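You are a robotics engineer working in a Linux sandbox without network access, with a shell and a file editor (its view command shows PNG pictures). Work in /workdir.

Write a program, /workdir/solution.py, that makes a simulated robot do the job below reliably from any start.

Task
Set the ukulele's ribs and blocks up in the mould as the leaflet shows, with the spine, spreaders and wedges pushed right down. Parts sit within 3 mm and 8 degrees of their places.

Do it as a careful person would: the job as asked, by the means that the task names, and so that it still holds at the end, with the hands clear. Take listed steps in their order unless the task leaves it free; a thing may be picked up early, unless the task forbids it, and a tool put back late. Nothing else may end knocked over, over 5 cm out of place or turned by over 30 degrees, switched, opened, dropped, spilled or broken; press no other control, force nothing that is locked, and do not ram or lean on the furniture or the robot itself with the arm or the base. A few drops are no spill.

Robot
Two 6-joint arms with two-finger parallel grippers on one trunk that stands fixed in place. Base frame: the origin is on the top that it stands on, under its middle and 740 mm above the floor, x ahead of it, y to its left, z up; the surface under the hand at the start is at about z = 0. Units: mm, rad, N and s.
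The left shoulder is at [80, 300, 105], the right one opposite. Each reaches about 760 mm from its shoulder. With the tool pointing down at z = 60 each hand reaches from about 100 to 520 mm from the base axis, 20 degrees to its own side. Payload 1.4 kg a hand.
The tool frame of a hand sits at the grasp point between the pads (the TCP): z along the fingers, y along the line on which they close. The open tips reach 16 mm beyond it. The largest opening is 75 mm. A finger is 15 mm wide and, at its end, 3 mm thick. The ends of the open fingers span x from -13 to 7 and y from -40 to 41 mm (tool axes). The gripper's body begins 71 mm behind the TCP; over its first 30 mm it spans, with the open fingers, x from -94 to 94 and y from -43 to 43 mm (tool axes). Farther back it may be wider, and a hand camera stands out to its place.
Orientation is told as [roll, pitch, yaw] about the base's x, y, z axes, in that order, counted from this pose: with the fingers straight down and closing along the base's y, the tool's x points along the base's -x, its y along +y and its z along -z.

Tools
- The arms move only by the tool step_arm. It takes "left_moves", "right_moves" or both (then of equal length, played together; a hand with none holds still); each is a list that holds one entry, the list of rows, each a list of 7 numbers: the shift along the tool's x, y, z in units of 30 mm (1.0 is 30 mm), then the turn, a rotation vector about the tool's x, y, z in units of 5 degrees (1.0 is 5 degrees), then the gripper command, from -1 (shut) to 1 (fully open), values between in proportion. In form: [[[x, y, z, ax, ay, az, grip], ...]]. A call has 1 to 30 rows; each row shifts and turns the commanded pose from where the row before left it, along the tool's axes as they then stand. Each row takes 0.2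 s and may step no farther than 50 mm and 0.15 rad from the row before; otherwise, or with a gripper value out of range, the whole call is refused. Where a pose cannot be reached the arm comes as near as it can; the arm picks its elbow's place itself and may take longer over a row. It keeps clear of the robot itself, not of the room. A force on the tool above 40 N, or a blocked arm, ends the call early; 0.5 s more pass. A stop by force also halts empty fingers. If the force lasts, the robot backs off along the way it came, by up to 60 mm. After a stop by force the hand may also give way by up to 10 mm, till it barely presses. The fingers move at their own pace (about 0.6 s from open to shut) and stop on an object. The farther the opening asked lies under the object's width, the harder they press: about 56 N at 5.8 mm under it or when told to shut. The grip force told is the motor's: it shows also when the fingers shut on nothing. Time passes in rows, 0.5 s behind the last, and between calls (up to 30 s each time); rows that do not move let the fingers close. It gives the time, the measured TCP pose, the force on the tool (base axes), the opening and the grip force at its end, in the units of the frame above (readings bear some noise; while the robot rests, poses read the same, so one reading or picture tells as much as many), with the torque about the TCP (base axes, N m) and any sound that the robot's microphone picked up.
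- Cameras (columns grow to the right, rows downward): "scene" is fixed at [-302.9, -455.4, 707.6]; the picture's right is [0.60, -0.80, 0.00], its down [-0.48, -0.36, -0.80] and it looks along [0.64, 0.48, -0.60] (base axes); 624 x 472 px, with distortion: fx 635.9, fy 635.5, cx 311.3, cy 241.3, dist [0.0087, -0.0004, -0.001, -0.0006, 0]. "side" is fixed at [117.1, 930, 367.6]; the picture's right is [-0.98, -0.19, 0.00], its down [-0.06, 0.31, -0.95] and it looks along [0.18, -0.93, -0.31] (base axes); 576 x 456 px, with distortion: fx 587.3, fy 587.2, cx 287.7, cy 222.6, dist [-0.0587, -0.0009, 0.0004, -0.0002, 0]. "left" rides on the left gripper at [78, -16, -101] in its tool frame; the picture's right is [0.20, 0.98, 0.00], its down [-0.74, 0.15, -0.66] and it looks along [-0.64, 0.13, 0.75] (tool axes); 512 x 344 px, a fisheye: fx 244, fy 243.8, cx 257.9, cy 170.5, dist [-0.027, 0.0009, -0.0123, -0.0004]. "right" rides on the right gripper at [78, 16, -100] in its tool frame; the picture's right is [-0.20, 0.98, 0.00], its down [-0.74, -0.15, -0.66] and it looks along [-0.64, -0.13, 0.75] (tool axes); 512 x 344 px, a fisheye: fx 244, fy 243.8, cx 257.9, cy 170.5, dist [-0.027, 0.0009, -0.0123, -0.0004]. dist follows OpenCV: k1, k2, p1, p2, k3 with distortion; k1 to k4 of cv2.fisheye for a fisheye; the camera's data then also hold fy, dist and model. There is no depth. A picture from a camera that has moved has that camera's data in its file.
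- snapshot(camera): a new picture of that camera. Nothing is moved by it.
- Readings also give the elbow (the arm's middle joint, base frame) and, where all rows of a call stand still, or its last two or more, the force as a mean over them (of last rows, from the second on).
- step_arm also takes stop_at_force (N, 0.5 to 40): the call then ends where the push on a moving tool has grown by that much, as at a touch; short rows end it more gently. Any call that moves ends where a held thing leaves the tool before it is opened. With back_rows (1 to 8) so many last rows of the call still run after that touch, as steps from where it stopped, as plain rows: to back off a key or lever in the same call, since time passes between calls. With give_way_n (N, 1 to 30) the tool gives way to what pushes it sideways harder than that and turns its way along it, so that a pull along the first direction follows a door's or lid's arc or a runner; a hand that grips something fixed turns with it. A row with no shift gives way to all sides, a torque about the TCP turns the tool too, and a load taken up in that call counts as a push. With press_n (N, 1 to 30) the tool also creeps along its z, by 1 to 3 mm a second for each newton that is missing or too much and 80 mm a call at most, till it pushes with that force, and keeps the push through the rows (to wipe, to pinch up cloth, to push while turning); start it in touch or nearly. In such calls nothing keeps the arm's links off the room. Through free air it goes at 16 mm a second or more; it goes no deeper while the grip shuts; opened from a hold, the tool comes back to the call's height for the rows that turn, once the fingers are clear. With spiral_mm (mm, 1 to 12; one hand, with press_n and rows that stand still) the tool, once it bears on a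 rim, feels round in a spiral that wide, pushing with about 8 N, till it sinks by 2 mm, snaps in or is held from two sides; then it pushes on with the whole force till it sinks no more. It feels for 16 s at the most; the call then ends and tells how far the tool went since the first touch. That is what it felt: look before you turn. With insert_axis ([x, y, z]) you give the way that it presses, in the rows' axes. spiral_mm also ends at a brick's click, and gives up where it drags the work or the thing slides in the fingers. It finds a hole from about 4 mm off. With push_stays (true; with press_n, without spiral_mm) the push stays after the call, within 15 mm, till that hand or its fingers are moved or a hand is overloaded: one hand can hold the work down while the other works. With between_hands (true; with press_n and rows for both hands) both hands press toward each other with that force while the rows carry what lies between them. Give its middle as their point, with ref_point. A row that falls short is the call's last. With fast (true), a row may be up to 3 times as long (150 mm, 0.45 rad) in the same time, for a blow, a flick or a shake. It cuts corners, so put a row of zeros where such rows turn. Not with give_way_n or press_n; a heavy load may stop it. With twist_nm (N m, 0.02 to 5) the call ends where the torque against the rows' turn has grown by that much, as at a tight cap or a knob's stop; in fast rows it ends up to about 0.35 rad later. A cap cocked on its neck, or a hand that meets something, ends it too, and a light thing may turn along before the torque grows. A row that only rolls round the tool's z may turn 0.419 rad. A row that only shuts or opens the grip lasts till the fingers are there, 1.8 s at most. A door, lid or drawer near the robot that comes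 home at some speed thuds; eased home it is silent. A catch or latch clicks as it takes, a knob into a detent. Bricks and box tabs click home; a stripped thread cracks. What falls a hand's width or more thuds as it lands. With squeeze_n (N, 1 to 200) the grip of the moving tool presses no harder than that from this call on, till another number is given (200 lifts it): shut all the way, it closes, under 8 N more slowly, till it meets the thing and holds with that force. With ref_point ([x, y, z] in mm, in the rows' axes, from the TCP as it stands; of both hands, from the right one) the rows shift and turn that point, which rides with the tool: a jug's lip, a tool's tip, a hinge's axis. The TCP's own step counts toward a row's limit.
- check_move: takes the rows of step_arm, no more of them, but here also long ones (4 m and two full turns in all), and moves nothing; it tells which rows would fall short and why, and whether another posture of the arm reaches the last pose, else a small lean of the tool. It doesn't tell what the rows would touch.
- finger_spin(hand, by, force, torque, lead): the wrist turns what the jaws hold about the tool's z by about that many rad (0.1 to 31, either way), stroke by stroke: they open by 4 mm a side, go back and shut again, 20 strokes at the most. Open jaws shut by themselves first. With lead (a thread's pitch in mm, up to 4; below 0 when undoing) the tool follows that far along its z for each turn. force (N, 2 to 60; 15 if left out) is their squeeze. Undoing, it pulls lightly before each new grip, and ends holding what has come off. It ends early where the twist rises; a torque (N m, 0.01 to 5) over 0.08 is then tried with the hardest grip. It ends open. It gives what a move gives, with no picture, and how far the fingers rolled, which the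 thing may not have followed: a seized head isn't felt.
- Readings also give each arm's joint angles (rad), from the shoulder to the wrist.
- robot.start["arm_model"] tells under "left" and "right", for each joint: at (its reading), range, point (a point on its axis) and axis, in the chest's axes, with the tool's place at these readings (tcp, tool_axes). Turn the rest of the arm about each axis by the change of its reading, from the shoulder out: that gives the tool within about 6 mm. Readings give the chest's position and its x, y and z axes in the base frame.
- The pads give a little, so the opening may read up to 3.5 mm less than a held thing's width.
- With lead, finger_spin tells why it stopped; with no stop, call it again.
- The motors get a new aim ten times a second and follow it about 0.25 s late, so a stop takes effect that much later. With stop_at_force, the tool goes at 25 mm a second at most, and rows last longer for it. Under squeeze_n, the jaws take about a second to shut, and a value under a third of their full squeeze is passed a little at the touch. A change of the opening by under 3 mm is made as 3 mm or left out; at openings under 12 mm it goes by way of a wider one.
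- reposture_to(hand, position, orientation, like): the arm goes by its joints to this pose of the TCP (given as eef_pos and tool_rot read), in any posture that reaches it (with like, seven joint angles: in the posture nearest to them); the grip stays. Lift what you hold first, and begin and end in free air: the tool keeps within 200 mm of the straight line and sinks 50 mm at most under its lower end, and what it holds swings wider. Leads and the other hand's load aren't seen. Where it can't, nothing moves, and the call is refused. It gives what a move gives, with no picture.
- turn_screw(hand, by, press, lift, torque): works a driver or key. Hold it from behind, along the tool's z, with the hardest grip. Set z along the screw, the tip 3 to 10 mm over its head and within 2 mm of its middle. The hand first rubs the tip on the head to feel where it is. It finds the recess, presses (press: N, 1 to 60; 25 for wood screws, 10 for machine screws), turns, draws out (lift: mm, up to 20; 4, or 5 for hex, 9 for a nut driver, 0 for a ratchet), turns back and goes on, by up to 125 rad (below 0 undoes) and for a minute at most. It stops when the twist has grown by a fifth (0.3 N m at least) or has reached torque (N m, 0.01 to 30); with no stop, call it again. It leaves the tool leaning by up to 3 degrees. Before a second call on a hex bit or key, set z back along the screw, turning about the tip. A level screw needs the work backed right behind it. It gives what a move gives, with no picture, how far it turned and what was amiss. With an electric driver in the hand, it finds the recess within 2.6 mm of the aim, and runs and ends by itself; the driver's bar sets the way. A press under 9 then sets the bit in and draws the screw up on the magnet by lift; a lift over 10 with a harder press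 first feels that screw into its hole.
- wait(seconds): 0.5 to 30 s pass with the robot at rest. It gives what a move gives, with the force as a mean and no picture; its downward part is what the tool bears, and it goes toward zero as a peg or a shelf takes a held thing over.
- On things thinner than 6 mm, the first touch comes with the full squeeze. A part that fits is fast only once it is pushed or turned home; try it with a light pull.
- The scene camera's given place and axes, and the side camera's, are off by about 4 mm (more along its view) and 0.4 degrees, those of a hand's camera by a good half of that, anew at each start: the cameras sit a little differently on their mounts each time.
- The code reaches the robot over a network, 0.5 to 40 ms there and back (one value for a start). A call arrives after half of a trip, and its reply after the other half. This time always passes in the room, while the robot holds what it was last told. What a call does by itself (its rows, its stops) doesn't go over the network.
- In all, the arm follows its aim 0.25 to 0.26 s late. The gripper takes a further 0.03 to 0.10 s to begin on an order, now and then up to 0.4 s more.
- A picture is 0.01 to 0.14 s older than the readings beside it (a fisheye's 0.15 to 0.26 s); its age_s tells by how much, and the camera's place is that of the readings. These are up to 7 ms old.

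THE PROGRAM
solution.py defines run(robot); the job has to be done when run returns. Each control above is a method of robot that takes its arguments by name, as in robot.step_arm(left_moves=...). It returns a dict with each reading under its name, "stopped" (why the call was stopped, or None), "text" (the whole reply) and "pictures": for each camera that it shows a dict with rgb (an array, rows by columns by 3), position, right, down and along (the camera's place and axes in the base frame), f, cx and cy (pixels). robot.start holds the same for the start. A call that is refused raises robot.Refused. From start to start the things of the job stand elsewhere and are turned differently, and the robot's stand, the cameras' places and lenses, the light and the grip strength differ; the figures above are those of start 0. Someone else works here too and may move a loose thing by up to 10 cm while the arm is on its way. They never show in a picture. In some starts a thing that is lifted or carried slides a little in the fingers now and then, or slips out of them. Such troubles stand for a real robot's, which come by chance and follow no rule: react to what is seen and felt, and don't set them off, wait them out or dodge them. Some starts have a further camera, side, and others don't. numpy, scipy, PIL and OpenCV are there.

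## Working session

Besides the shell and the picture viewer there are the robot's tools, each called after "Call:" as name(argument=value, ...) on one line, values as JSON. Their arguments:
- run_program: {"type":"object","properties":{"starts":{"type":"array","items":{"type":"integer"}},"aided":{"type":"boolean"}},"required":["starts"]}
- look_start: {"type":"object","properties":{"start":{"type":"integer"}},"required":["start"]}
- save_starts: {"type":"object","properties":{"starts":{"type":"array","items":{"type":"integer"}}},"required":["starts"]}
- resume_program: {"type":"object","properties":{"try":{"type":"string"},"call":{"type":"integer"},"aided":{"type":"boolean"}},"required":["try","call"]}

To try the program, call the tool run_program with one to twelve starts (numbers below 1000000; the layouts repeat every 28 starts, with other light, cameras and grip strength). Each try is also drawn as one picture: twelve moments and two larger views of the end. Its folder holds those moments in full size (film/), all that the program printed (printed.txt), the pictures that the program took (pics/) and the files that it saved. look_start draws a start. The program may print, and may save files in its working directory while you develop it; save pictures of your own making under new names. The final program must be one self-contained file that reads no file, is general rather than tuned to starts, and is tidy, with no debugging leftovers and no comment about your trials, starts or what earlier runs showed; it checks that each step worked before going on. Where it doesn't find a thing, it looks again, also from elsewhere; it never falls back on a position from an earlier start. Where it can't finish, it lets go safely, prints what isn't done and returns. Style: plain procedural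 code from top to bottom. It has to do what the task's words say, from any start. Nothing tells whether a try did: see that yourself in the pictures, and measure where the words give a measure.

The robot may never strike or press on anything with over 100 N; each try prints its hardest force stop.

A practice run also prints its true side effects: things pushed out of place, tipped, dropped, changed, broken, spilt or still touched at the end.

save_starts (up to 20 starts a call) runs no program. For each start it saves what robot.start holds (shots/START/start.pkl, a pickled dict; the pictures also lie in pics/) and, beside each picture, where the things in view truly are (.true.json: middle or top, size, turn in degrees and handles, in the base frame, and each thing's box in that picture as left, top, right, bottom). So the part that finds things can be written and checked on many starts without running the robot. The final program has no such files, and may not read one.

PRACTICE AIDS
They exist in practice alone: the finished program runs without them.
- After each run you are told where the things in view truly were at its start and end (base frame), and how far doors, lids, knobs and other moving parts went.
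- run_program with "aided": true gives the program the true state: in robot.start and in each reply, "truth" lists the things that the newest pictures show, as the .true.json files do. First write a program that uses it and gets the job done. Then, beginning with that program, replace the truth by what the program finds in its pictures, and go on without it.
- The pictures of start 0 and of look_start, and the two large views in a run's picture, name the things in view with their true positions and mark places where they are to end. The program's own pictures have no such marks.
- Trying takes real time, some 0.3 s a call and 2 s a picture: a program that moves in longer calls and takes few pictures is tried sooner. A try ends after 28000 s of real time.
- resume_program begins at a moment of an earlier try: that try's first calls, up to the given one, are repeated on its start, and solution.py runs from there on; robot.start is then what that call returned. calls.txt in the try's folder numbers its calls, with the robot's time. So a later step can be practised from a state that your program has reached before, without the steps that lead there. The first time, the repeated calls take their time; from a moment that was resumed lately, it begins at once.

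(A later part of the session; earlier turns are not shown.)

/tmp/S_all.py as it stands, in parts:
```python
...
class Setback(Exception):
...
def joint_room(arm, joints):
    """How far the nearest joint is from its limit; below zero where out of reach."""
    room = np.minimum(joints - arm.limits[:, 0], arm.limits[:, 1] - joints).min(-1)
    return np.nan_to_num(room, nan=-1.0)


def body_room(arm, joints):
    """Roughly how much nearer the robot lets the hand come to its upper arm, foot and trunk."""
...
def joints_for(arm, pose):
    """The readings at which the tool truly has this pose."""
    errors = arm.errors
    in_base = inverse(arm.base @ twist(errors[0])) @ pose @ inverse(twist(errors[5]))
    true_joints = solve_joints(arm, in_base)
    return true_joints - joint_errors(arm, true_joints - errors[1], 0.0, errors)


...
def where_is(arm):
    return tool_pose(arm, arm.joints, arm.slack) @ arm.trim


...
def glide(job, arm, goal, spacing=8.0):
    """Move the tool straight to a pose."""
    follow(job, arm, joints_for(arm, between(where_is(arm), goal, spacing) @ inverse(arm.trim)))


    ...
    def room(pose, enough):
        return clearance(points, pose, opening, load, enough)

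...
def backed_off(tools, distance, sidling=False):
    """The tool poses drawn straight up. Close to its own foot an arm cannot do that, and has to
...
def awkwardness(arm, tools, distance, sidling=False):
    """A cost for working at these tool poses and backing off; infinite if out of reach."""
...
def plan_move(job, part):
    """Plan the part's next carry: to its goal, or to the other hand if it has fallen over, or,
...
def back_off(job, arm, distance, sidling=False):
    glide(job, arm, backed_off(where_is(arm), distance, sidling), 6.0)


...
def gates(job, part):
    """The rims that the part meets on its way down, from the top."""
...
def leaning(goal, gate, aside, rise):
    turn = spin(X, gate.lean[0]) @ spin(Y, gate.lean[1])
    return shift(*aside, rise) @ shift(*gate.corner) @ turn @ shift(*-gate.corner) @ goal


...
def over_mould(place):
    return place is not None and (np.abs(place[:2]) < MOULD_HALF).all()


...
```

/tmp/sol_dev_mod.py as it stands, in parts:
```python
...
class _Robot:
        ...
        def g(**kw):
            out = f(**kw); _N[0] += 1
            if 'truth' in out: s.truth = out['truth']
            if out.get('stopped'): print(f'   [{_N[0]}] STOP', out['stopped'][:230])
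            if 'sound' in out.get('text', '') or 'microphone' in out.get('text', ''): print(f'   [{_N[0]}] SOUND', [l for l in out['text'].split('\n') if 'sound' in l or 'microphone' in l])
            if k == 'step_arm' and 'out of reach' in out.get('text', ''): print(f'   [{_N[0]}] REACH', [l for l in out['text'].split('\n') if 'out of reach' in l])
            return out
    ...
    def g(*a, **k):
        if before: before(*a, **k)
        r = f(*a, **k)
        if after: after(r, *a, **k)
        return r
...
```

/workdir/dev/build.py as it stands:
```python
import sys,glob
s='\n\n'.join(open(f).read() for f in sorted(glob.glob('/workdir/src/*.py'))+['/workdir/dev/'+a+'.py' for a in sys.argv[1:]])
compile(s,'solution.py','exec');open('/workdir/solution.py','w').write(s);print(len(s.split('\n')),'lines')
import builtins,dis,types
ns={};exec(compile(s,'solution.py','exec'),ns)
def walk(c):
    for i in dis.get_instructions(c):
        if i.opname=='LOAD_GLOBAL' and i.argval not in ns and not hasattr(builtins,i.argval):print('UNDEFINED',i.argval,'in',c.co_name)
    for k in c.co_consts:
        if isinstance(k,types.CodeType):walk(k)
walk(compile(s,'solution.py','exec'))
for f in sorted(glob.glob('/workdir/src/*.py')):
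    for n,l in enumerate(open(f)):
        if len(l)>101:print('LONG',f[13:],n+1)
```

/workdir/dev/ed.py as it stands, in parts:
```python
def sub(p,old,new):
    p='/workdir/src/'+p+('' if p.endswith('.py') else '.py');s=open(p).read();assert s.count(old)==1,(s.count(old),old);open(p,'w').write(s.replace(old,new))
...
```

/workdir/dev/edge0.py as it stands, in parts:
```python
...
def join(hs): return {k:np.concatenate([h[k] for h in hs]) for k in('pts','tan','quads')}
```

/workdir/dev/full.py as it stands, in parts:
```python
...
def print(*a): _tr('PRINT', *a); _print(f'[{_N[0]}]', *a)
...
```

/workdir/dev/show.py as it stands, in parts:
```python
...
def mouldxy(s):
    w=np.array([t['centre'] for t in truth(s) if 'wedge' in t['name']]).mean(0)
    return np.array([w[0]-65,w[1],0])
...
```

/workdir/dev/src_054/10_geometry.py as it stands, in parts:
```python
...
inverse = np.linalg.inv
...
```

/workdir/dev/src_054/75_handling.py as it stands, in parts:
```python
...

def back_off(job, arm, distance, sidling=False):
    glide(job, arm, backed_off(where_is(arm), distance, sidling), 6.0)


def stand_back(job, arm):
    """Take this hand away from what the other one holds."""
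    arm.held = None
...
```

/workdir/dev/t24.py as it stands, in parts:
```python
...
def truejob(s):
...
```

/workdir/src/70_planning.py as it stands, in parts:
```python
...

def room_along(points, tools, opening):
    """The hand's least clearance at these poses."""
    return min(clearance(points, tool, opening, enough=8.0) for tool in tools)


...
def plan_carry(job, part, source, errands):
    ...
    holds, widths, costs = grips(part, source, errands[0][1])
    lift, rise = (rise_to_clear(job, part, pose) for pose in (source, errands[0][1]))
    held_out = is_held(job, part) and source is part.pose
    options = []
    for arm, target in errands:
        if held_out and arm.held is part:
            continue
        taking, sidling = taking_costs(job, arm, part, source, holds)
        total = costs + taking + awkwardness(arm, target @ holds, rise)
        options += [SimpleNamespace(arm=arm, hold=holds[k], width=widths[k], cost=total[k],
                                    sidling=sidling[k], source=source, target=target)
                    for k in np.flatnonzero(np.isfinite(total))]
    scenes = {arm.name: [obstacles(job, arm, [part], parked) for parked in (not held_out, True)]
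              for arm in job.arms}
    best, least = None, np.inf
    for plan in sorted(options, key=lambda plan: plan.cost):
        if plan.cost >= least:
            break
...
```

```bash
cd /workdir; cat dev/mont.py; cat dev/tail.py; cat dev/full.py; cat dev/resume.txt; ls runs/054_start156; ls runs/054_start156/pics | grep png | tr '\n' ' '
```

```text
import sys,cv2,numpy as np
def mont(files,out,cols=3,scale=1.0,flip=True,labels=None):
    ims=[]
    for i,f in enumerate(files):
        im=cv2.imread(f) if isinstance(f,str) else f
        if flip: im=im[::-1,::-1]
        im=cv2.resize(np.ascontiguousarray(im),None,fx=scale,fy=scale,interpolation=cv2.INTER_CUBIC if scale>1 else cv2.INTER_AREA)
        lab=labels[i] if labels else (f.split('/')[-1] if isinstance(f,str) else str(i))
        cv2.putText(im,lab,(4,14),0,.5,(0,255,0),1);ims.append(im)
    H=max(i.shape[0] for i in ims);W=max(i.shape[1] for i in ims)
    ims=[np.pad(i,((0,H-i.shape[0]),(0,W-i.shape[1]),(0,0))) for i in ims]
    while len(ims)%cols: ims.append(ims[0]*0)
    cv2.imwrite(out,np.vstack([np.hstack(ims[i:i+cols]) for i in range(0,len(ims),cols)]))
if __name__=='__main__':
    mont(sys.argv[4:],sys.argv[1],int(sys.argv[2]),float(sys.argv[3]))
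# ---- development tail: logging and checkpoints (never part of the final program) ----
import pickle as _pk, time as _time, os as _os, sys as _sys, glob as _glob, traceback as _tb
np.set_printoptions(precision=2, suppress=True, linewidth=200)
_L = dict(views=[], moves=[], notes=[]); _N = [0]; _J = [None]
def _six(T):
    v = untwist(T); return np.r_[v[:3], np.degrees(v[3:])]
class _Robot:
    def __init__(s, r): s._r = r; s.start = r.start; s.Refused = r.Refused; s.truth = r.start.get('truth')
    def __getattr__(s, k):
        f = getattr(s._r, k)
        def g(**kw):
            out = f(**kw); _N[0] += 1
            if 'truth' in out: s.truth = out['truth']
            if out.get('stopped'): print(f'   [{_N[0]}] STOP', out['stopped'][:230])
            if 'sound' in out.get('text', '') or 'microphone' in out.get('text', ''): print(f'   [{_N[0]}] SOUND', [l for l in out['text'].split('\n') if 'sound' in l or 'microphone' in l])
            if k == 'step_arm' and 'out of reach' in out.get('text', ''): print(f'   [{_N[0]}] REACH', [l for l in out['text'].split('\n') if 'out of reach' in l])
            return out
        return g
def _state(job): return [(t.name, None if t.pose is None else t.pose.copy()) for t in job.things]
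_send = send
def send(job, arm, commands):
    q0 = arm.joints; _J[0] = job
    try: return _send(job, arm, commands)
    finally:
      r = job.reply; h = arm.name
      _L['moves'].append(dict(n=_N[0], arm=h, cmd=np.array(commands[-1]), q0=q0, q=arm.joints, F=r[h + '_wrist_force'], M=r[h + '_wrist_torque'], op=arm.opening, t=r['t'], stop=r['stopped'], tool=where_is(arm), rows=len(commands)))
_look = look
def look(job, arm, touching=False):
    pred = where_is(arm); v = _look(job, arm, touching)
    _L['views'].append(dict(n=_N[0], arm=arm.name, lens=v.lens, pose=v.pose, tool=v.tool, pred=pred, mount=arm.mount, opening=arm.opening, fixed=v.fixed, quality=v.quality, count=v.count, things=_state(job), held=arm.held and arm.held.name, in_hand=arm.in_hand, q=arm.joints, slack=arm.slack, truth=job.robot.truth, base=arm.base @ twist(arm.errors[0]), touching=touching, joints=[a.joints for a in job.arms]))
    v.n = _N[0]
    if _VERBOSE: print(f'   [{_N[0]}] look {arm.name} q={v.quality:.2f} n={v.count:.0f} {"fixed" if v.fixed else "FREE"}', _six(inverse(pred) @ v.tool))
    return v
def _checkpoint(job, tag):
    r = job.robot; job.robot = None
    _pk.dump((job, _N[0]), open(f'ck_{_N[0]:04d}_{tag.replace(" ", "_")}.pkl', 'wb')); job.robot = r
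    print(f'== checkpoint call {_N[0]} t={job.reply["t"]} {tag}')
def _match(l, robot):
    d, n = l.split()[:2]
    job = _pk.load(open(_glob.glob(f'/workdir/runs/{d}/ck_{int(n):04d}_*.pkl')[0], 'rb'))[0]
    ok = np.abs(np.subtract(job.reply['left_eef_pos'], robot.start['left_eef_pos'])).max() < 1.5 and np.abs(np.subtract(job.reply['right_eef_pos'], robot.start['right_eef_pos'])).max() < 1.5 and abs(job.reply['t'] - robot.start['t']) < 31
    if ok: _LIMIT[0] = int(l.split()[2]) if len(l.split()) > 2 else 99
    return ok
_LIMIT = [99]
def _resume(robot):
    d, n = [l.split()[:2] for l in open('/workdir/dev/resume.txt') if _match(l, robot)][0]
    job, n = _pk.load(open(_glob.glob(f'/workdir/runs/{d}/ck_{int(n):04d}_*.pkl')[0], 'rb'))
    assert abs(job.reply['t'] - robot.start['t']) < 31, 'wrong checkpoint'
    job.robot = robot; _N[0] = n; return job
def _finish():
    _pk.dump(_L, open('log.pkl', 'wb'))
_VERBOSE = True

def _err(P, ref):
    if (ref[:3, 0] @ P[:3, 0]) < 0: P = P @ HALF_TURN
    return _six(shift(*-ref[:3, 3]) @ P @ inverse(ref) @ shift(*ref[:3, 3]))
def _fmt(e): return ' '.join(f'{v:5.1f}' for v in e)
def _pos(job, arm, tag, ref=None, probe=False):
    v = look(job, arm); p = arm.held; ref = p.goal if ref is None else ref; e = _err(p.pose, ref); x = ''
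    if probe:
        f = fit([v], p.shape, p.pose, SLIPPED_GRIP, v.tool, blockers(job, p)); x = f' | free {_fmt(_err(f.pose, ref))} q{f.quality:.2f} n{f.count:.0f}'
    print(f' [{_N[0]}] {tag:9s}{_fmt(e)} q{v.quality:.2f}{"" if v.fixed else "FREE"} F{np.array(job.reply[arm.name + "_wrist_force"]).round().astype(int)}{x}')
    return e
# ---- dev: whole run with a trace ----
_VERBOSE = False
_T = []
def _tr(*a): _T.append(f'[{_N[0]}] ' + ' '.join(str(x) for x in a))
_print = print
def print(*a): _tr('PRINT', *a); _print(f'[{_N[0]}]', *a)
def _wrap(name, before=None, after=None):
    f = globals()[name]
    def g(*a, **k):
        if before: before(*a, **k)
        r = f(*a, **k)
        if after: after(r, *a, **k)
        return r
    globals()[name] = g
def _F(job, arm): return np.array(job.reply[arm.name + '_wrist_force']).round().astype(int)
def _plan(r, job, part):
    h = ((r.source if fallen(r.source) else r.target) @ r.hold); tilt = np.degrees(np.arccos(-h[2, 2]))
    _tr('PLAN', part.name, r.arm.name, f'cost {r.cost:.1f} tilt {tilt:.0f}{" sidling" * bool(r.sidling)} tcp', r.hold[:3, 3].round(1), 'open', round(r.opening), 'w', round(r.width, 1), 'src', _six(r.source).round(), 'tgt', _six(r.target).round())
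_wrap('plan_move', after=_plan)
def _watch(r, job, arm, touching=False):
    p = arm.held; v = _L['views'][-1]
    _tr('   watch', _fmt(_err(p.pose, p.goal)), f'q{v["quality"]:.2f}/{v["count"]:.0f}{"" if v["fixed"] else " FREE"} op{arm.opening:.1f}', _F(job, arm), 'ih', _fmt(_six(inverse(_IH[0]) @ arm.in_hand)) if _IH[0] is not None and np.abs(_IH[0] - arm.in_hand).max() > 1e-9 else '')
    if job.robot.truth: _tr('       truth', [(t['name'][:14], t['centre']) for t in (job.robot.truth['things'] if isinstance(job.robot.truth, dict) else job.robot.truth) if p.kind in t['name'] or 'spine' in t['name'] or 'rib' in t['name']])
    _IH[0] = arm.in_hand.copy()
_IH = [None]
def _w0(job, arm, touching=False): _IH[0] = arm.in_hand.copy()
_wrap('watch', _w0, _watch)
_wrap('take', after=lambda r, job, part, plan: _tr('TAKEN', part.name, 'off plan', _fmt(_six(plan.hold @ plan.arm.in_hand)), 'op', plan.arm.opening))
_wrap('pass_gate', lambda job, arm, goal, gate, aside, vigour: _tr('  gate rise', round(gate.rise, 1), 'aside', np.round(aside, 1)), lambda r, *a: _tr('  ->', 'passed' if r else 'FAILED'))
_wrap('let_go', after=lambda r, job, arm: _tr('LETGO', f'q{r.quality:.2f}/{r.count:.0f}', _fmt(_six(r.pose))))
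_wrap('check_seated', after=lambda r, job, arm, part, goal, found: _tr('SEATED', part.name, _fmt(_err(part.pose, goal)), 't', job.reply['t']))
_wrap('sight', after=lambda r, job, view, thing, good=0.6: good == 0.6 and _tr('   sight', thing.name, f'q{r.quality:.2f}/{r.count:.0f}', _fmt(_err(r.pose, thing.pose)), 'fixed' if view.fixed else 'FREE'))
_wrap('hand_over', lambda job, part: _tr('HAND_OVER'))
_wrap('find_again', lambda job, thing: _tr('FIND_AGAIN', thing.name))
_wrap('find_missing', after=lambda r, job, *a: _tr('FOUND', [(t.name, None if t.pose is None else (*_six(t.pose)[[0, 1, 5]].round().astype(int).tolist(), round(float(getattr(t, 'likeness', 0)), 2))) for t in job.parts + job.holders if not t.seated]))
def _adv(job, part):
    if part.attempts == 1:
        if _LIMIT[0] == 0: raise SystemError('limit')
        _LIMIT[0] -= 1
    if all(a.held is None for a in job.arms):
        part.attempts -= 1; _checkpoint(job, part.name); part.attempts += 1
_wrap('advance', _adv)
_wrap('check_assembly', lambda job: _tr('CHECK_ASSEMBLY'), lambda r, job: _tr('ASSEMBLY OK'))
_wrap('check_seated', lambda job, arm, part, goal, found: _tr('  check', part.name, f'q{found.quality:.2f}/{found.count:.0f}', _fmt(_err(found.pose, goal))))
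def _checkpoint(job, tag):
    r = job.robot; job.robot = None
    _pk.dump((job, _N[0]), open(f'ck_{_N[0]:04d}_{tag.replace(" ", "_")}.pkl', 'wb')); job.robot = r
    _tr('== checkpoint t', job.reply['t'], tag)
_run = run
def run(robot):
    robot = _Robot(robot); t0 = _time.process_time()
    try:
        if robot.start['t'] > 1:
            job = _resume(robot); _J[0] = job
            for p, q in zip(job.parts, list_parts()): p.shape, p.goal, p.attempts, p.plan = q.shape, q.goal, 0, None
            for h in job.holders: h.shape = block_shape(*HOLDER)
            globals().update(new_job=lambda robot: job, set_out=lambda job: None)
            _f, _s = find_missing, survey
            def s1(*a): globals()['survey'] = _s
            def f1(*a): globals()['find_missing'] = _f
            globals().update(survey=s1, find_missing=f1)
        _run(robot)
    except SystemError:
        pass
    except Exception:
        print(_tb.format_exc())
    finally:
        _print('calls', _N[0], 'cpu', round(_time.process_time() - t0), 't', _J[0].reply['t'])
        open('trace.txt', 'w').write('\n'.join(_T) + '\n'); _finish()
044_start108 191 1
044_start111 83 1
044_start129 346 1
044_start128 346 1
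044_start109 313 1
051_start147 479
051_start140 116
051_start145 122
calls.txt
film
film.png
pics
printed.txt
solution.py
000_left.png 000_right.png 000_scene.png 000_side.png 003_left.png 008_right.png 011_scene.png 012_side.png 015_left.png 016_scene.png 017_side.png 019_left.png 022_left.png 024_left.png 027_left.png 030_left.png 032_left.png 035_left.png 037_left.png 040_left.png 046_right.png 049_right.png 052_right.png 056_right.png 059_right.png 061_right.png 064_right.png 066_right.png 068_right.png 073_left.png 075_left.png 078_left.png 082_left.png 084_left.png 087_left.png 089_left.png 091_left.png 095_left.png 100_left.png 103_left.png 107_right.png 109_right.png 111_right.png 116_right.png 118_right.png 120_right.png 122_right.png 124_right.png 127_right.png 129_right.png 131_right.png 133_right.png 138_right.png 143_right.png 146_right.png 152_left.png 155_left.png 159_left.png 161_left.png 163_left.png 165_left.png 168_left.png 170_left.png 172_left.png 174_left.png 178_left.png 183_left.png 186_left.png 191_left.png 193_left.png 195_left.png 200_left.png 202_left.png 204_left.png 206_left.png 209_left.png 211_left.png 213_left.png 215_left.png 218_left.png 220_left.png 222_left.png 224_left.png 227_left.png 229_left.png 231_left.png 233_left.png 235_left.png 238_left.png 240_left.png 242_left.png 246_left.png 
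```

```bash
cd /workdir; cp solution.py dev/final_054.py; python3 dev/build.py tail full; P=runs/054_start156/pics; python3 dev/mont.py /tmp/m156.png 4 0.7 $P/186_left.png $P/191_left.png $P/193_left.png $P/195_left.png $P/200_left.png $P/202_left.png $P/204_left.png $P/206_left.png $P/209_left.png $P/211_left.png $P/242_left.png $P/246_left.png
```

```text
2323 lines
```

View /tmp/m156.png

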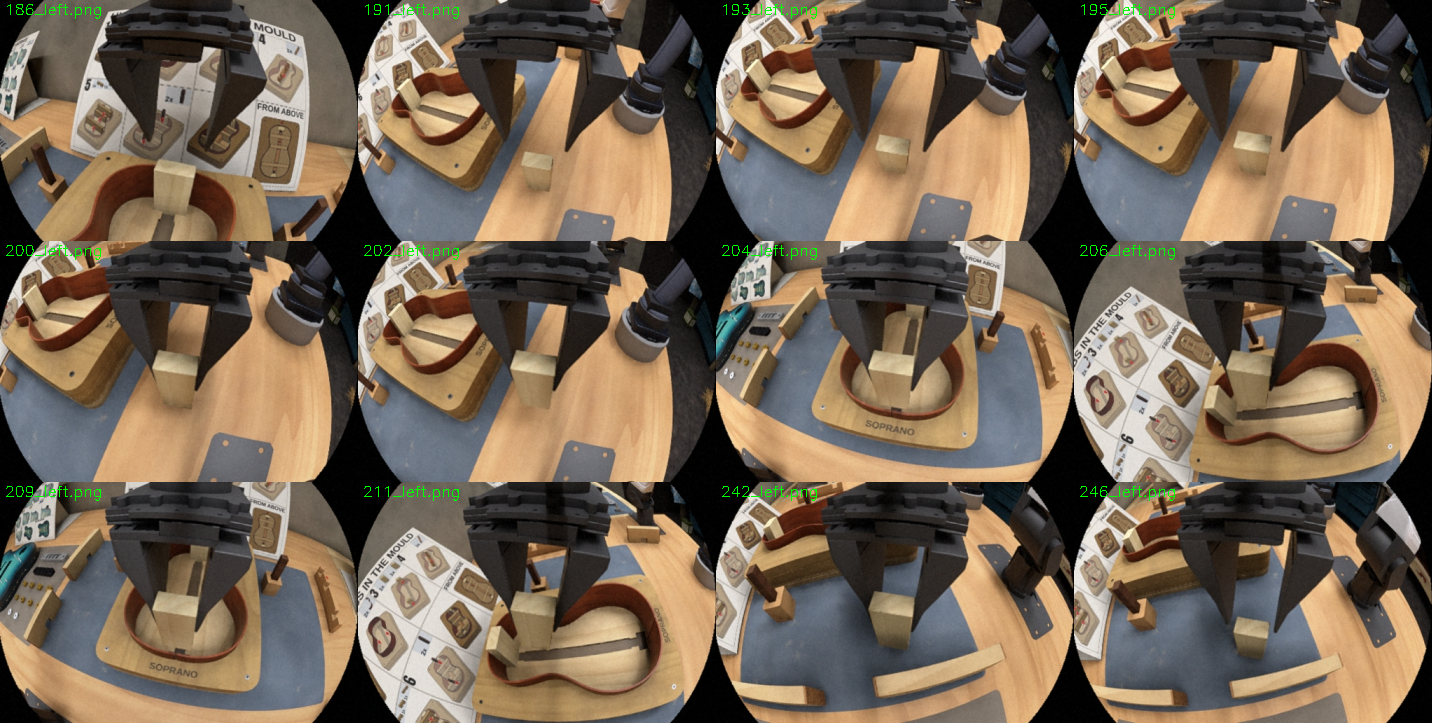

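Call:
run_program(starts=[156])

```text
start 156: the program ran to its end; ended at 416 s after 215 calls; force stops 0; side effects: none; picture: runs/055_start156/film.png
truly, at the start (base frame, mm): bent mahogany rib middle [361.0, -94.0, 28.0], turned -97.0 degrees; bent mahogany rib middle [360.0, 300.0, 28.0], turned 90.0 degrees; wide neck block middle [387.0, -37.0, 36.0], turned -79.0 degrees; narrow tail block middle [139.0, 179.0, 36.0], turned 7.0 degrees; notched spine middle [429.0, -207.0, 20.0], turned 0.0 degrees; long spreader middle [440.0, 394.0, 24.0], turned 0.0 degrees; short spreader middle [133.0, -171.0, 24.0], turned 165.0 degrees; medium spreader middle [248.0, 394.0, 24.0], turned -1.0 degrees; walnut wedge middle [425.0, -32.0, 48.0], turned 0.0 degrees; walnut wedge middle [425.0, 272.0, 48.0], turned 0.0 degrees; black jack socket middle [328.0, -435.0, 11.0], turned -90.0 degrees; brass saddle middle [328.0, 456.0, 7.0], turned -90.0 degrees; blue tone potentiometer middle [259.0, -435.0, 18.0], turned -90.0 degrees; brass thumb nut middle [278.0, 458.0, 5.0], turned -90.0 degrees; brass saddle middle [328.0, 504.0, 7.0], turned -90.0 degrees; brass thumb nut middle [278.0, 507.0, 5.0], turned -90.0 degrees
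truly, at the end (base frame, mm): bent mahogany rib middle [360.0, 79.0, 43.0], turned -90.0 degrees; bent mahogany rib middle [360.0, 160.0, 43.0], turned 90.0 degrees; wide neck block middle [466.0, 120.0, 46.0], turned -92.0 degrees; narrow tail block middle [277.0, 344.0, 36.0], turned -25.0 degrees; notched spine middle [429.0, -207.0, 20.0], turned 0.0 degrees; long spreader middle [440.0, 394.0, 24.0], turned 0.0 degrees; short spreader middle [133.0, -171.0, 24.0], turned 165.0 degrees; medium spreader middle [248.0, 394.0, 24.0], turned -1.0 degrees; walnut wedge middle [425.0, -32.0, 48.0], turned 0.0 degrees; walnut wedge middle [425.0, 272.0, 48.0], turned 0.0 degrees; large volume potentiometer middle [119.0, -435.0, 18.0], turned -90.0 degrees; large volume potentiometer middle [189.0, -435.0, 18.0], turned -90.0 degrees; blue tone potentiometer middle [259.0, -435.0, 18.0], turned -90.0 degrees; white spacer collar middle [227.0, 548.0, 4.0], turned -90.0 degrees; brass thumb nut middle [278.0, 458.0, 5.0], turned -90.0 degrees; tapered control panel middle [120.0, -600.0, 11.0], turned -90.0 degrees
[175] Trouble while setting the tail block: a pose is out of reach.
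[179] Trouble while setting the tail block: a pose is out of reach.
[183] Trouble while setting the tail block: a pose is out of reach.
[187] Trouble while setting the tail block: a pose is out of reach.
[191] Trouble while setting the tail block: a pose is out of reach.
[195] Trouble while setting the tail block: a pose is out of reach.
[199] Trouble while setting the tail block: a pose is out of reach.
[203] Trouble while setting the tail block: a pose is out of reach.
[205] Stopping: the tail block could not be set in its place.
[215] Not done: tail block, spine, long spreader, short spreader, medium spreader, neck wedge, tail wedge
calls 215 cpu 53 t 415.7
```

```bash
cd /workdir; sed -n '/checkpoint t.*tail block/,$p' runs/055_start156/trace.txt | head -40; ls runs/055_start156/*.pkl; cat dev/load.py
```

```text
[158] == checkpoint t 299.6 tail block
[161] PLAN tail block left cost 3.2 tilt 8 tcp [ 0.   4.3 53.3] open 50 w 30.0 src [-221.   59.   -0.   -0.    0. -173.] tgt [-107.    0.   10.   -0.   -0.  -90.]
[167]    sight tail block q0.54/96  -0.2   0.1  -0.2  -0.0  -0.1  -0.1 fixed
[173]    watch -113.6  58.1  33.2  -0.1  -0.2 -82.7 q0.71/537 op29.0 [-1 -1 -3] ih 
[173] TAKEN tail block off plan   0.0  -1.0  -0.2  -0.1  -0.0  -0.1 op 29.0
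[175]    watch   0.3  -2.3  69.6   0.0  -0.1   0.1 q0.74/506 op29.0 [-4  2 -3] ih 
[175]   gate rise 59.6 aside [5. 2.]
[175] PRINT Trouble while setting the tail block: a pose is out of reach.
[175] CHECK_ASSEMBLY
[177]   check left rib q0.66/168   0.7  -0.8   0.6  -0.7   0.6  -0.1
[177] SEATED left rib   0.7  -0.8   0.0   0.0   0.0  -0.1 t 326.5
[177]   check right rib q0.59/119  -0.6  -0.7   0.8  -1.2   0.4  -0.7
[177] SEATED right rib  -0.6  -0.7   0.0   0.0   0.0  -0.7 t 326.5
[177]   check neck block q0.66/131   2.0  -1.5  -1.1  -0.3  -0.7  -2.1
[177] SEATED neck block   2.0  -1.5   0.0   0.0   0.0  -2.1 t 326.5
[177] ASSEMBLY OK
[179]    watch   0.7  -0.9  69.4  -0.0   0.0   0.1 q0.74/511 op29.0 [-4  2 -1] ih 
[179]   gate rise 59.6 aside [5. 2.]
[179] PRINT Trouble while setting the tail block: a pose is out of reach.
[179] CHECK_ASSEMBLY
[181]   check left rib q0.66/170   1.2   0.2   1.2   0.4  -0.2  -0.1
[181] SEATED left rib   1.2   0.2   0.0   0.0   0.0  -0.1 t 336.4
[181]   check right rib q0.59/117  -0.5  -1.5   0.1  -0.7  -0.2  -0.4
[181] SEATED right rib  -0.5  -1.5   0.0   0.0   0.0  -0.4 t 336.4
[181]   check neck block q0.68/130   1.8  -1.2  -0.6  -0.0  -0.6  -2.0
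[181] SEATED neck block   1.8  -1.2   0.0   0.0   0.0  -2.0 t 336.4
[181] ASSEMBLY OK
[183]    watch   0.4  -1.5  69.5   0.3  -0.3   0.0 q0.74/511 op29.0 [-3  2 -2] ih 
[183]   gate rise 59.6 aside [5. 2.]
[183] PRINT Trouble while setting the tail block: a pose is out of reach.
[183] CHECK_ASSEMBLY
[185]   check left rib q0.68/169   1.2  -0.2   0.8  -0.3   0.2  -0.2
[185] SEATED left rib   1.2  -0.2   0.0   0.0   0.0  -0.2 t 346.3
[185]   check right rib q0.61/117   0.3  -1.1   0.6  -0.8  -0.2   0.1
[185] SEATED right rib   0.3  -1.1   0.0   0.0   0.0   0.1 t 346.3
[185]   check neck block q0.68/129   2.2  -1.6  -0.9  -0.5  -0.7  -2.1
[185] SEATED neck block   2.2  -1.6   0.0   0.0   0.0  -2.1 t 346.3
[185] ASSEMBLY OK
[187]    watch   0.7  -0.8  69.5   0.2  -0.2   0.4 q0.76/508 op29.0 [-4  2 -2] ih 
[187]   gate rise 59.6 aside [5. 2.]
runs/055_start156/ck_0052_left_rib.pkl
runs/055_start156/ck_0082_right_rib.pkl
runs/055_start156/ck_0124_neck_block.pkl
runs/055_start156/ck_0158_tail_block.pkl
runs/055_start156/log.pkl
import glob,sys,types,os
def source(extra=()):
    return '\n\n'.join(open(f).read() for f in sorted(glob.glob('/workdir/src/*.py'))+list(extra))
S=types.ModuleType('S');sys.modules['S']=S
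open('/tmp/S_all.py','w').write(source())
exec(compile(source(),'/tmp/S_all.py','exec'),S.__dict__)
import numpy as np
np.set_printoptions(precision=2,suppress=True,linewidth=200)
```

```bash
cd /workdir/dev; cat t24.py; cat ed.py; cat ../src/65_finding.py | head -150; grep -n "def list_parts" -A32 ../src/20_shapes.py
```

```text
import sys,time;sys.path.insert(0,'/workdir/dev')
from show import *
def truejob(s):
    st=start(s%28);job=SimpleNamespace(verdicts={},chance=np.random.default_rng(0),arms=[new_arm(st,n) for n in('left','right')]);m=mouldxy(s)
    for a in job.arms:a.base=shift(*-m);a.joints=PARKED*[a.side,1,1,1,1,1];a.parked=True
    job.mould=SimpleNamespace(name='mould',shape=mould_shape(),pose=np.eye(4));job.leaflet=SimpleNamespace(name='leaflet',shape=leaflet_shape(),pose=shift(163))
    job.surroundings=np.stack(np.meshgrid(range(60,400,10),[-490,490],range(0,300,10)),-1).reshape(-1,3)
    job.parts=list_parts();job.holders=[SimpleNamespace(name='holder',shape=block_shape(*HOLDER),pose=shift(65,y)) for y in(152,-152)]
    T=truth(s)
    for p in job.parts:
        if p.kind=='rib':
            sg=np.sign(p.goal[1,3]);t=[t for t in T if 'rib' in t['name'] and (t['centre'][1]-m[1])*sg>0][0];c=np.array(t['centre'])-m
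            p.pose=shift(c[0],c[1])@spin(Z,np.radians(t['yaw'])-sg*np.pi/2)@shift(0,sg*9.5)
        elif p.kind=='wedge':p.pose=shift(65,152 if 'neck' in p.name else -152,4)
        else:p.pose=truepose(s,p.name)
    job.things=[job.mould,job.leaflet]+job.parts+job.holders;return job
import S
S.crampedness=lambda job,arm,tools:[np.inf,4,2,0][np.searchsorted([7,11,15],body_room(arm,joints_for(arm,tools)).min())]
if __name__=='__main__':
  for s in map(int,sys.argv[1:]):
    job=truejob(s);o=[];t0=time.time()
    for p in job.parts:
      for leg in range(3):
        try:b=plan_move(job,p)
        except Setback:o.append('--NONE--');break
        tilt=np.degrees(np.arcsin(b.hold[2,0]));tip=(b.hold@[0,0,16,1])[2];relay=b.target[2,3]<3
        o.append(f'{b.arm.name[0]}{b.cost:.1f}/{tilt:.0f}'+('s' if b.sidling else '')+('>' if relay else ''));p.pose=b.target
        if not relay:break
      p.pose=p.goal;p.seated=True
    print(s,mouldxy(s)[:2],' '.join(o),f'{time.time()-t0:.0f}s',flush=True)
def sub(p,old,new):
    p='/workdir/src/'+p+('' if p.endswith('.py') else '.py');s=open(p).read();assert s.count(old)==1,(s.count(old),old);open(p,'w').write(s.replace(old,new))
def cut(p,a,b,new):
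    p='/workdir/src/'+p+('' if p.endswith('.py') else '.py');s=open(p).read();i=s.index(a);j=s.index(b,i) if b else len(s);open(p,'w').write(s[:i]+new+s[j:])
# ---------------------------------------------------------------------------------------------
# Finding the parts
# ---------------------------------------------------------------------------------------------

ON_TABLE = np.array([4.0, 4.0, 0.4, 0.004, 0.004, 0.08])
IN_HOLDER = np.array([1.5, 1.5, 0.5, 0.02, 0.02, 0.06])
NEAR_LAST_SEEN = np.array([3.0, 3.0, 1.0, 0.006, 0.006, 0.04])
HELD_OUT = np.array([5.0, 5.0, 5.0, 0.04, 0.04, 0.04])
VIEW_DOUBT = np.array([1.5, 1.5, 1.0, 0.005, 0.005, 0.01])
LEAST_LIKENESS = 0.36
COARSE = (4.0, 3.0, 2.0, 1.5, 1.5)
HALF_TURN = spin(Z, np.pi)


def new_part(name, kind, shape, place, crosswise=False):
    goal = shift(*place) @ spin(Z, np.pi / 2 * crosswise)
    return SimpleNamespace(name=name, kind=kind, shape=shape, goal=goal, pose=None, seated=False,
                           last_place=None, likeness=0.0, reversible=kind not in ("rib", "spine"),
                           plan=None, attempts=0)


def list_parts():
    """The parts in the leaflet's order."""
    parts = [new_part(f"{name} rib", "rib", rib_shape(side), (0, side * RIB_MIDDLE, MOULD_FLOOR))
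             for name, side in (("left", 1), ("right", -1))]
    parts += [new_part(f"{name} block", "block", block_shape(width, thickness, BLOCK_HEIGHT),
                       (x, 0, GROOVE_FLOOR), True)
              for name, width, thickness, x in (("neck", 38, 17.6, 106), ("tail", 30, 16, -107))]
    parts += [new_part("spine", "spine", spine_shape(), (SPINE_MIDDLE, 0, GROOVE_FLOOR))]
    parts += [new_part(f"{name} spreader", "spreader", spreader_shape(length),
                       (SPINE_MIDDLE + x, 0, MOULD_FLOOR), True)
              for name, length, x in zip(("long", "short", "medium"), (151.5, 98, 115.4),
                                         SPINE_NOTCHES)]
    parts += [new_part(f"{name} wedge", "wedge", wedge_shape(), (x, 0, GROOVE_FLOOR))
              for name, x in (("neck", 91.0), ("tail", -92.7))]
    return parts


def best_views(views, place, count):
    """The nearest views that have this place in the picture."""
    showing = [view for view in views if at_pixels(view.usable, project(view, place))]
    return sorted(showing, key=lambda view: norm(view.pose[:3, 3] - place))[:count]


def overlaps(job, thing, pose):
    """Whether the thing, at this pose, would stand in something that is known."""
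    points = apply(pose, thing.shape.skin[::5])
    return any((other.shape.tree.query(apply(inverse(other.pose), points),
                                       distance_upper_bound=3)[0] < 3).mean() > 0.2
               for other in job.things if other.pose is not None and other is not thing)


def likeness(views, shape, pose, hiding):
    """How well the shape's edges of every direction lie on edges, from 0 to 1."""
    found, count = np.zeros((2, 3))
    for view in views:
        near = fit([view], shape, pose, VIEW_DOUBT, blockers=hiding, sigmas=(2.0, 1.5, 1.0)).pose
        index = visible_edges(view, shape, near, hiding)
        if len(index):
            weights, share = match_edges(view, shape, near, index, 0.8)[3:]
            axis = np.abs(shape.tangents[index]).argmax(1)
            found += np.bincount(axis, weights * share, 3)
            count += np.bincount(axis, share, 3)
    return np.prod((found + 1) / (count + 6)) ** (1 / 3)


def postures(thing):
    """How the thing may rest on the table; one that was lost may have fallen over."""
    if thing.kind != "wedge":
        yield np.eye(4), thing.shape.top
    if thing.last_place is not None:
        yield from thing.shape.falls


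def suggestions(job, things, views, area, count):
    """Poses for the things that the edges at their tops and at their feet suggest."""
    known = blockers(job) if len(views) > 1 else ()
    maps = functools.lru_cache(None)(lambda z: plan_edges(views, z, area, known))
    for thing in things:
        for posture, top in postures(thing):
            for spot in search_plan([(maps(top[0][0][Z]), top), (maps(0), top)], area[0], count):
                if not overlaps(job, thing, spot @ posture):
                    yield thing, spot @ posture
                    if thing.kind == "spine":
                        yield thing, spot @ posture @ HALF_TURN


def rate(job, thing, pose, views):
    """Fit a thing that may rest about here; give its likeness, the thing and its pose."""
    shown, hiding = best_views(views, pose[:3, 3] + [0, 0, 30], 5), blockers(job, thing)
    found = fit(shown, thing.shape, pose, ON_TABLE, shift(*pose[:3, 3]), hiding, COARSE)
    score = likeness(shown, thing.shape, found.pose, hiding) if found.quality > 0.25 else 0.0
    return score, thing, found.pose


def look_alikes(job, thing, pose):
    """The blocks or spreaders of other lengths, each laid flush with either end of this one."""
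    for other in job.parts if thing.kind in ("block", "spreader") else ():
        if other.kind == thing.kind and other is not thing and not other.seated:
            longer = np.ptp(other.shape.points[:, X]) - np.ptp(thing.shape.points[:, X])
            yield from ((other, pose @ shift(end * longer / 2)) for end in (-1, 1))


def accept_clearest(job, suggested, views):
    """Give their poses to the things that fit the views best."""
    fits = sorted((rate(job, *pair, views) for pair in suggested), key=lambda found: -found[0])
    for score, thing, pose in fits:
        if score < max(0.8 * fits[0][0], LEAST_LIKENESS):
            break
        if thing.pose is None and not overlaps(job, thing, pose):
            rivals = [rate(job, *pair, views) for pair in look_alikes(job, thing, pose)]
            score, thing, pose = max([(score, thing, pose), *rivals], key=lambda found: found[0])
            if thing.pose is None or score > thing.likeness:
                thing.pose, thing.likeness = pose, score


def unplaced(things):
    return [thing for thing in things if thing.pose is None]


def find_things(job, things, views, area):
    """Search all the views together for the things, then each by itself for the rest."""
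    for groups, count in (([views], 8), ([[view] for view in views], 3)):
        while missing := unplaced(things):
            accept_clearest(job, [pair for group in groups
                                  for pair in suggestions(job, missing, group, area, count)], views)
            if len(unplaced(things)) == len(missing):
                break


def find_wedges(job, views):
    """A holder may have a wedge standing in it, either way round."""
    for holder, wedge in itertools.product(job.holders, job.parts):
        if wedge.kind == "wedge" and wedge.pose is None and holder.pose is not None:
            poses = [holder.pose @ shift(z=HOLDER_FLOOR) @ spin(Z, yaw) for yaw in (0, np.pi / 2)]
            shown = best_views(views, holder.pose[:3, 3] + [0, 0, 70], 5)
            fits = [fit(shown, wedge.shape, pose, IN_HOLDER, blockers=blockers(job))
                    for pose in poses]
            best = max(fits, key=lambda found: found.quality)
            taken = any(part.pose is not None and norm((part.pose - best.pose)[:3, 3]) < 15
                        for part in job.parts)
            if best.quality > 0.3 and not taken:
                wedge.pose = best.pose


def find_missing(job, views, area=WORK_AREA):
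    missing = [thing for thing in unplaced(job.parts + job.holders) if thing.kind != "wedge"]
    find_things(job, missing, views, area)
    find_wedges(job, views)
    find_things(job, [part for part in job.parts if part.kind == "wedge"], views, area)
```

```bash
cd /workdir/dev; cat > t70.py <<'E'
from t24 import *
def lean_room(job,p,b):
    P=np.array([leaning(b.target,g,g.aside,r) for g in gates(job,p) for r in (g.rise+7,max(g.rise-g.depth-4,0))])
    J=joints_for(b.arm,P@b.hold);room=np.minimum(J-b.arm.limits[:,0],b.arm.limits[:,1]-J)
    k=np.unravel_index(np.nan_to_num(room,nan=-1).argmin(),room.shape)
    return room[k],k[1],body_room(b.arm,J).min()
if __name__=='__main__':
  for s in map(int,sys.argv[1:]):
    job=truejob(s);o=[];t0=time.time()
    for p in job.parts:
      for leg in range(3):
        try:b=plan_move(job,p)
        except Setback:o.append('--NONE--');break
        tilt=np.degrees(np.arcsin(b.hold[2,0]));relay=b.target[2,3]<3
        x=''
        if not relay:
            r,j,br=lean_room(job,p,b)
            if r<0.08 or br<20:x=f'[{p.name} r{r:.3f} j{j} b{br:.0f}]'
        o.append(f'{b.arm.name[0]}{b.cost:.1f}/{tilt:.0f}'+('s' if b.sidling else '')+('>' if relay else '')+x);p.pose=b.target
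        if not relay:break
      p.pose=p.goal;p.seated=True
    print(s,mouldxy(s)[:2],' '.join(o),f'{time.time()-t0:.0f}s',flush=True)
E
(python3 t70.py $(seq 0 13) > /tmp/a.txt 2>&1 & python3 t70.py $(seq 14 27) > /tmp/b.txt 2>&1; wait); cat /tmp/a.txt /tmp/b.txt
```

```text
0 [310. 120.] l1.8/0 r2.6/-16 l3.6/-8 l7.2/8[tail block r-0.026 j3 b118] r3.7/-28 l2.0/0 l5.1/-36 l2.4/-8 l2.7/-16 l3.5/-24 22s
1 [360. -30.] l2.2/-8 r2.2/-8 r5.2/8> r3.4/-28 r2.6/-8 r1.2/-8 l2.3/-8 r2.3/-8 r2.9/-16 l4.0/-40 r3.5/-24 19s
2 [310.  20.] l1.8/0 r2.2/-8 l3.7/-24 r2.6/0 r1.2/-8 l2.1/0 r5.1/-8[short spreader r0.062 j3 b148] l5.0/16> l2.4/-8 l3.0/-24 r3.8/-28 18s
3 [ 360. -230.] r1.8/0 r1.8/0 r2.8/-16 r2.4/0 r1.1/0 l3.7/-36 r2.3/-8 r2.4/-8 r2.6/-16 r3.3/-8 11s
4 [310.  20.] l1.8/0 r2.2/-8 l3.1/-24 l2.1/0[tail block r0.041 j3 b88] r3.3/0> r1.2/-8 l2.3/-8 r3.4/-8 l2.9/-16 l3.0/-24 r3.8/-28 10s
5 [360. -30.] l2.2/-8 r2.2/-8 r3.4/-28 r1.9/0 r1.2/-8 l2.3/-8 r2.3/-8 l6.3/8> r2.8/-16 l4.0/-40 r3.5/-24 113s
6 [360. 120.] l1.8/0 r2.8/-16[right rib r0.036 j3 b114] l2.8/-16 l14.6/28s> l1.7/0[tail block r0.074 j3 b127] r3.3/0> l1.2/-8 l2.3/-8 l2.4/-8 l2.4/-8 l3.0/-24 l3.8/-28 30s
7 [360. 120.] l1.8/0 r2.8/-16[right rib r0.035 j3 b114] l2.8/-16 l13.6/24> l1.7/0[tail block r0.074 j3 b127] r4.7/-32 l2.0/0 l2.6/0 l2.4/-8 l3.0/-24 l3.8/-28 31s
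8 [ 360. -130.] l2.6/-16 r2.1/0 r2.8/-16 r3.2/-24 r3.3/0> r1.2/0 l2.5/-16 r2.6/-8 r2.4/-8 r3.2/-28 r3.3/-16 11s
9 [360. 120.] l1.8/0 r2.8/-16[right rib r0.036 j3 b114] l2.8/-16 l16.3/28s> l1.7/0[tail block r0.074 j3 b127] l3.8/-28 l2.3/-8 l3.3/-16 l2.4/-8 l3.0/-24 l3.8/-28 64s
10 [ 360. -130.] l2.6/-16 r2.1/0 r4.6/0> r2.8/-16 r1.7/0 r3.4/-8> r1.2/0 l2.5/-16 r2.3/-8 r2.4/-8 r3.2/-28 r3.3/-16 22s
11 [360. 120.] l1.8/0 r2.8/-16[right rib r0.037 j3 b114] l2.8/-16 l2.0/0[tail block r0.050 j3 b126] r3.3/0> l1.2/-8 l2.2/-8 r4.7/-36 l2.4/-8 l3.0/-24 l3.8/-28 13s
12 [360.  70.] l1.8/0 r2.6/-16 l3.1/-24 l1.7/0[tail block r0.037 j3 b140] r3.3/0> l1.2/-8 l2.2/0 l2.8/-16 l3.5/-16 l3.0/-24 r4.1/-32 9s
13 [360. 120.] l1.8/0 r2.8/-16[right rib r0.035 j3 b114] l2.8/-16 l8.1/16> l1.7/0[tail block r0.074 j3 b127] r4.7/-32 l2.2/-8 l2.3/-8 l3.6/8 l3.0/-24 l3.8/-28 47s
14 [310. 120.] l1.8/0 r2.6/-16 l2.8/-16 l1.7/0 r3.2/0> l1.1/0 l2.0/0 r3.5/-28 l2.4/-8 l2.7/-16 l3.5/-24 11s
15 [260.  70.] l1.8/0 r2.2/-8 r3.5/-28 l2.0/0 r1.6/-16 l2.0/0 r6.0/16> r2.3/-8 l3.2/-8 l2.8/-16 l4.2/-24[tail wedge r0.135 j3 b16] 25s
16 [360. 120.] l1.8/0 r2.8/-16[right rib r0.035 j3 b114] l3.1/-24 l2.5/0[tail block r0.025 j3 b124] r4.7/-32 l2.2/-8 r5.2/-36 l2.4/-8 l3.0/-24 l3.8/-28 18s
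17 [360. 120.] l1.8/0 r3.8/-16 l3.2/-24 l1.7/0[tail block r0.074 j3 b127] r4.7/-32 l2.3/-8 r4.9/-36 l2.4/-8 l3.0/-24 l3.8/-28 12s
18 [360.  70.] l1.8/0 r2.6/-16 l3.1/-24 l9.3/32s> l1.7/0[tail block r0.037 j3 b140] r2.9/-24 l2.2/-8 r3.4/-16 l3.6/0[medium spreader r0.041 j5 b188] l3.0/-24 r4.1/-32 22s
19 [360. -30.] l2.2/-8 r2.2/-8 r3.4/-28 r1.9/0 r3.3/0> r1.2/-8 l2.3/-8 r5.3/16> r2.3/-8 l4.3/-32 l4.0/-40 r3.5/-24 20s
20 [360.  70.] l1.8/0 r2.8/-16 l3.1/-24 l1.7/0[tail block r0.037 j3 b140] r3.6/-16> l1.2/-8 l2.3/-8 l3.1/-16 l3.5/0[medium spreader r0.041 j5 b188] l3.0/-24 r4.1/-32 9s
21 [360.  70.] l1.8/0 r2.6/-16 l3.1/-24 l1.7/0[tail block r0.037 j3 b140] r3.3/0> l1.2/-8 l2.0/0 r3.9/-28 l3.6/0[medium spreader r0.041 j5 b188] l3.0/-24 r4.1/-32 11s
22 [360.  70.] l1.8/0 r2.6/-16 l3.1/-24 l1.7/0[tail block r0.037 j3 b140] r2.9/-24 l2.2/-8 r3.3/-28 l2.8/-16 l3.0/-24 r4.1/-32 8s
23 [360.  70.] l1.8/0 r2.6/-16 l3.1/-24 l1.7/0[tail block r0.037 j3 b140] r3.3/0> l1.2/-8 l2.5/-16 l3.1/-16 l2.7/-8 l3.0/-24 r4.1/-32 10s
24 [360.  70.] l1.8/0 r2.6/-16 l3.1/-24 l1.7/0[tail block r0.037 j3 b140] r3.3/0> l1.2/-8 l2.0/0 l2.8/-16 l3.5/0[medium spreader r0.041 j5 b188] l3.0/-24 r4.1/-32 9s
25 [360.  70.] l1.8/0 r2.6/-16 l3.1/-24 l1.7/0[tail block r0.037 j3 b140] r3.3/0> l1.2/-8 l2.3/-8 r4.7/16> l2.3/-8 l2.8/-16 l3.0/-24 r4.1/-32 16s
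26 [360. -30.] l2.2/-8 r2.2/-8 r4.0/-24 l2.7/-16[tail block r0.002 j3 b104] r1.2/-8 l2.3/-8 r2.8/-16 l5.0/16> r2.7/-16 l4.0/-40 r3.5/-24 14s
27 [ 360. -130.] l2.6/-16 r2.1/0 r2.8/-16 r1.7/0 r3.4/-8> r1.2/0 l2.5/-16 r2.4/0 r2.9/-8 r3.2/-28 r3.3/-16 8s
```

```bash
cd /workdir/dev; cat > /tmp/e1.py <<'E'
from ed import *
sub('70_planning','''def room_along(points, tools, opening):''','''def seating_costs(job, arm, part, target, holds):
    """For each hold, a cost for how near its limits the arm comes while the part leans at the
    rims above the target; infinite if it cannot lean that far."""
    if not over_mould(target[:3, 3]):
        return 0.0
    poses = np.array([leaning(target, gate, gate.aside, gate.rise + rise)
                      for gate in gates(job, part) for rise in (7, -gate.depth - 4)])
    room = joint_room(arm, joints_for(arm, poses[:, None] @ holds)).min(0)
    return np.where(room > 0.02, 100 * np.maximum(0, 0.035 - room), np.inf)


def room_along(points, tools, opening):''')
sub('70_planning','''        total = costs + taking + awkwardness(arm, target @ holds, rise)
''','''        total = (costs + taking + awkwardness(arm, target @ holds, rise)
                 + seating_costs(job, arm, part, target, holds))
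''')
sub('75_handling','''def back_off(job, arm, distance, sidling=False):
    glide(job, arm, backed_off(where_is(arm), distance, sidling), 6.0)
''','''def back_off(job, arm, distance, sidling=False):
    """Draw the hand up by a distance, or as far as its joints allow."""
    poses = np.array([backed_off(where_is(arm), d, sidling) for d in np.linspace(distance, 0, 9)])
    in_reach = joint_room(arm, joints_for(arm, poses @ inverse(arm.trim))) > 0.002
    glide(job, arm, poses[in_reach.argmax()], 6.0)
''')
E
PYTHONPATH=.:$PYTHONPATH python3 /tmp/e1.py; grep -n "def between" -A12 ../src/10_geometry.py
(python3 t70.py $(seq 0 13) > /tmp/a2.txt 2>&1 & python3 t70.py $(seq 14 27) > /tmp/b2.txt 2>&1; wait); diff <(cat /tmp/a.txt /tmp/b.txt | sed 's/ [0-9]*s$//') <(cat /tmp/a2.txt /tmp/b2.txt| sed 's/ [0-9]*s$//')
```

```text
51:def between(start, end, spacing):
52-    """Poses on the straight way from start (left out) to end, about spacing mm apart."""
53-    step = untwist(inverse(start) @ end)
54-    count = int(max(norm(step[:3]), 200 * norm(step[3:])) / spacing) + 1
55-    return start @ twist(np.outer(np.arange(1, count + 1) / count, step))
56-
57-
58-def upright(pose, z):
59-    """The nearest pose that stands upright at this height."""
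60-    return shift(*pose[:2, 3], z) @ spin(Z, np.arctan2(pose[Y, X], pose[X, X]))
61-
62-
63-def resting_like(pose, other):
1c1
< 0 [310. 120.] l1.8/0 r2.6/-16 l3.6/-8 l7.2/8[tail block r-0.026 j3 b118] r3.7/-28 l2.0/0 l5.1/-36 l2.4/-8 l2.7/-16 l3.5/-24
---
> 0 [310. 120.] l1.8/0 r2.6/-16 l3.6/-8 l7.5/8> l1.7/0 r3.7/-28 l2.0/0 l5.1/-36 l2.4/-8 l2.7/-16 l3.5/-24
17c17
< 16 [360. 120.] l1.8/0 r2.8/-16[right rib r0.035 j3 b114] l3.1/-24 l2.5/0[tail block r0.025 j3 b124] r4.7/-32 l2.2/-8 r5.2/-36 l2.4/-8 l3.0/-24 l3.8/-28
---
> 16 [360. 120.] l1.8/0 r2.8/-16[right rib r0.035 j3 b114] l3.1/-24 l2.7/0[tail block r0.050 j3 b125] r4.7/-32 l2.2/-8 r5.2/-36 l2.4/-8 l3.0/-24 l3.8/-28
27c27
< 26 [360. -30.] l2.2/-8 r2.2/-8 r4.0/-24 l2.7/-16[tail block r0.002 j3 b104] r1.2/-8 l2.3/-8 r2.8/-16 l5.0/16> r2.7/-16 l4.0/-40 r3.5/-24
---
> 26 [360. -30.] l2.2/-8 r2.2/-8 r4.0/-24 r2.8/-8 r1.2/-8 l2.3/-8 r2.8/-16 l5.0/16> r2.7/-16 l4.0/-40 r3.5/-24
```

```bash
cd /workdir; python3 dev/build.py
```

```text
2202 lines
```

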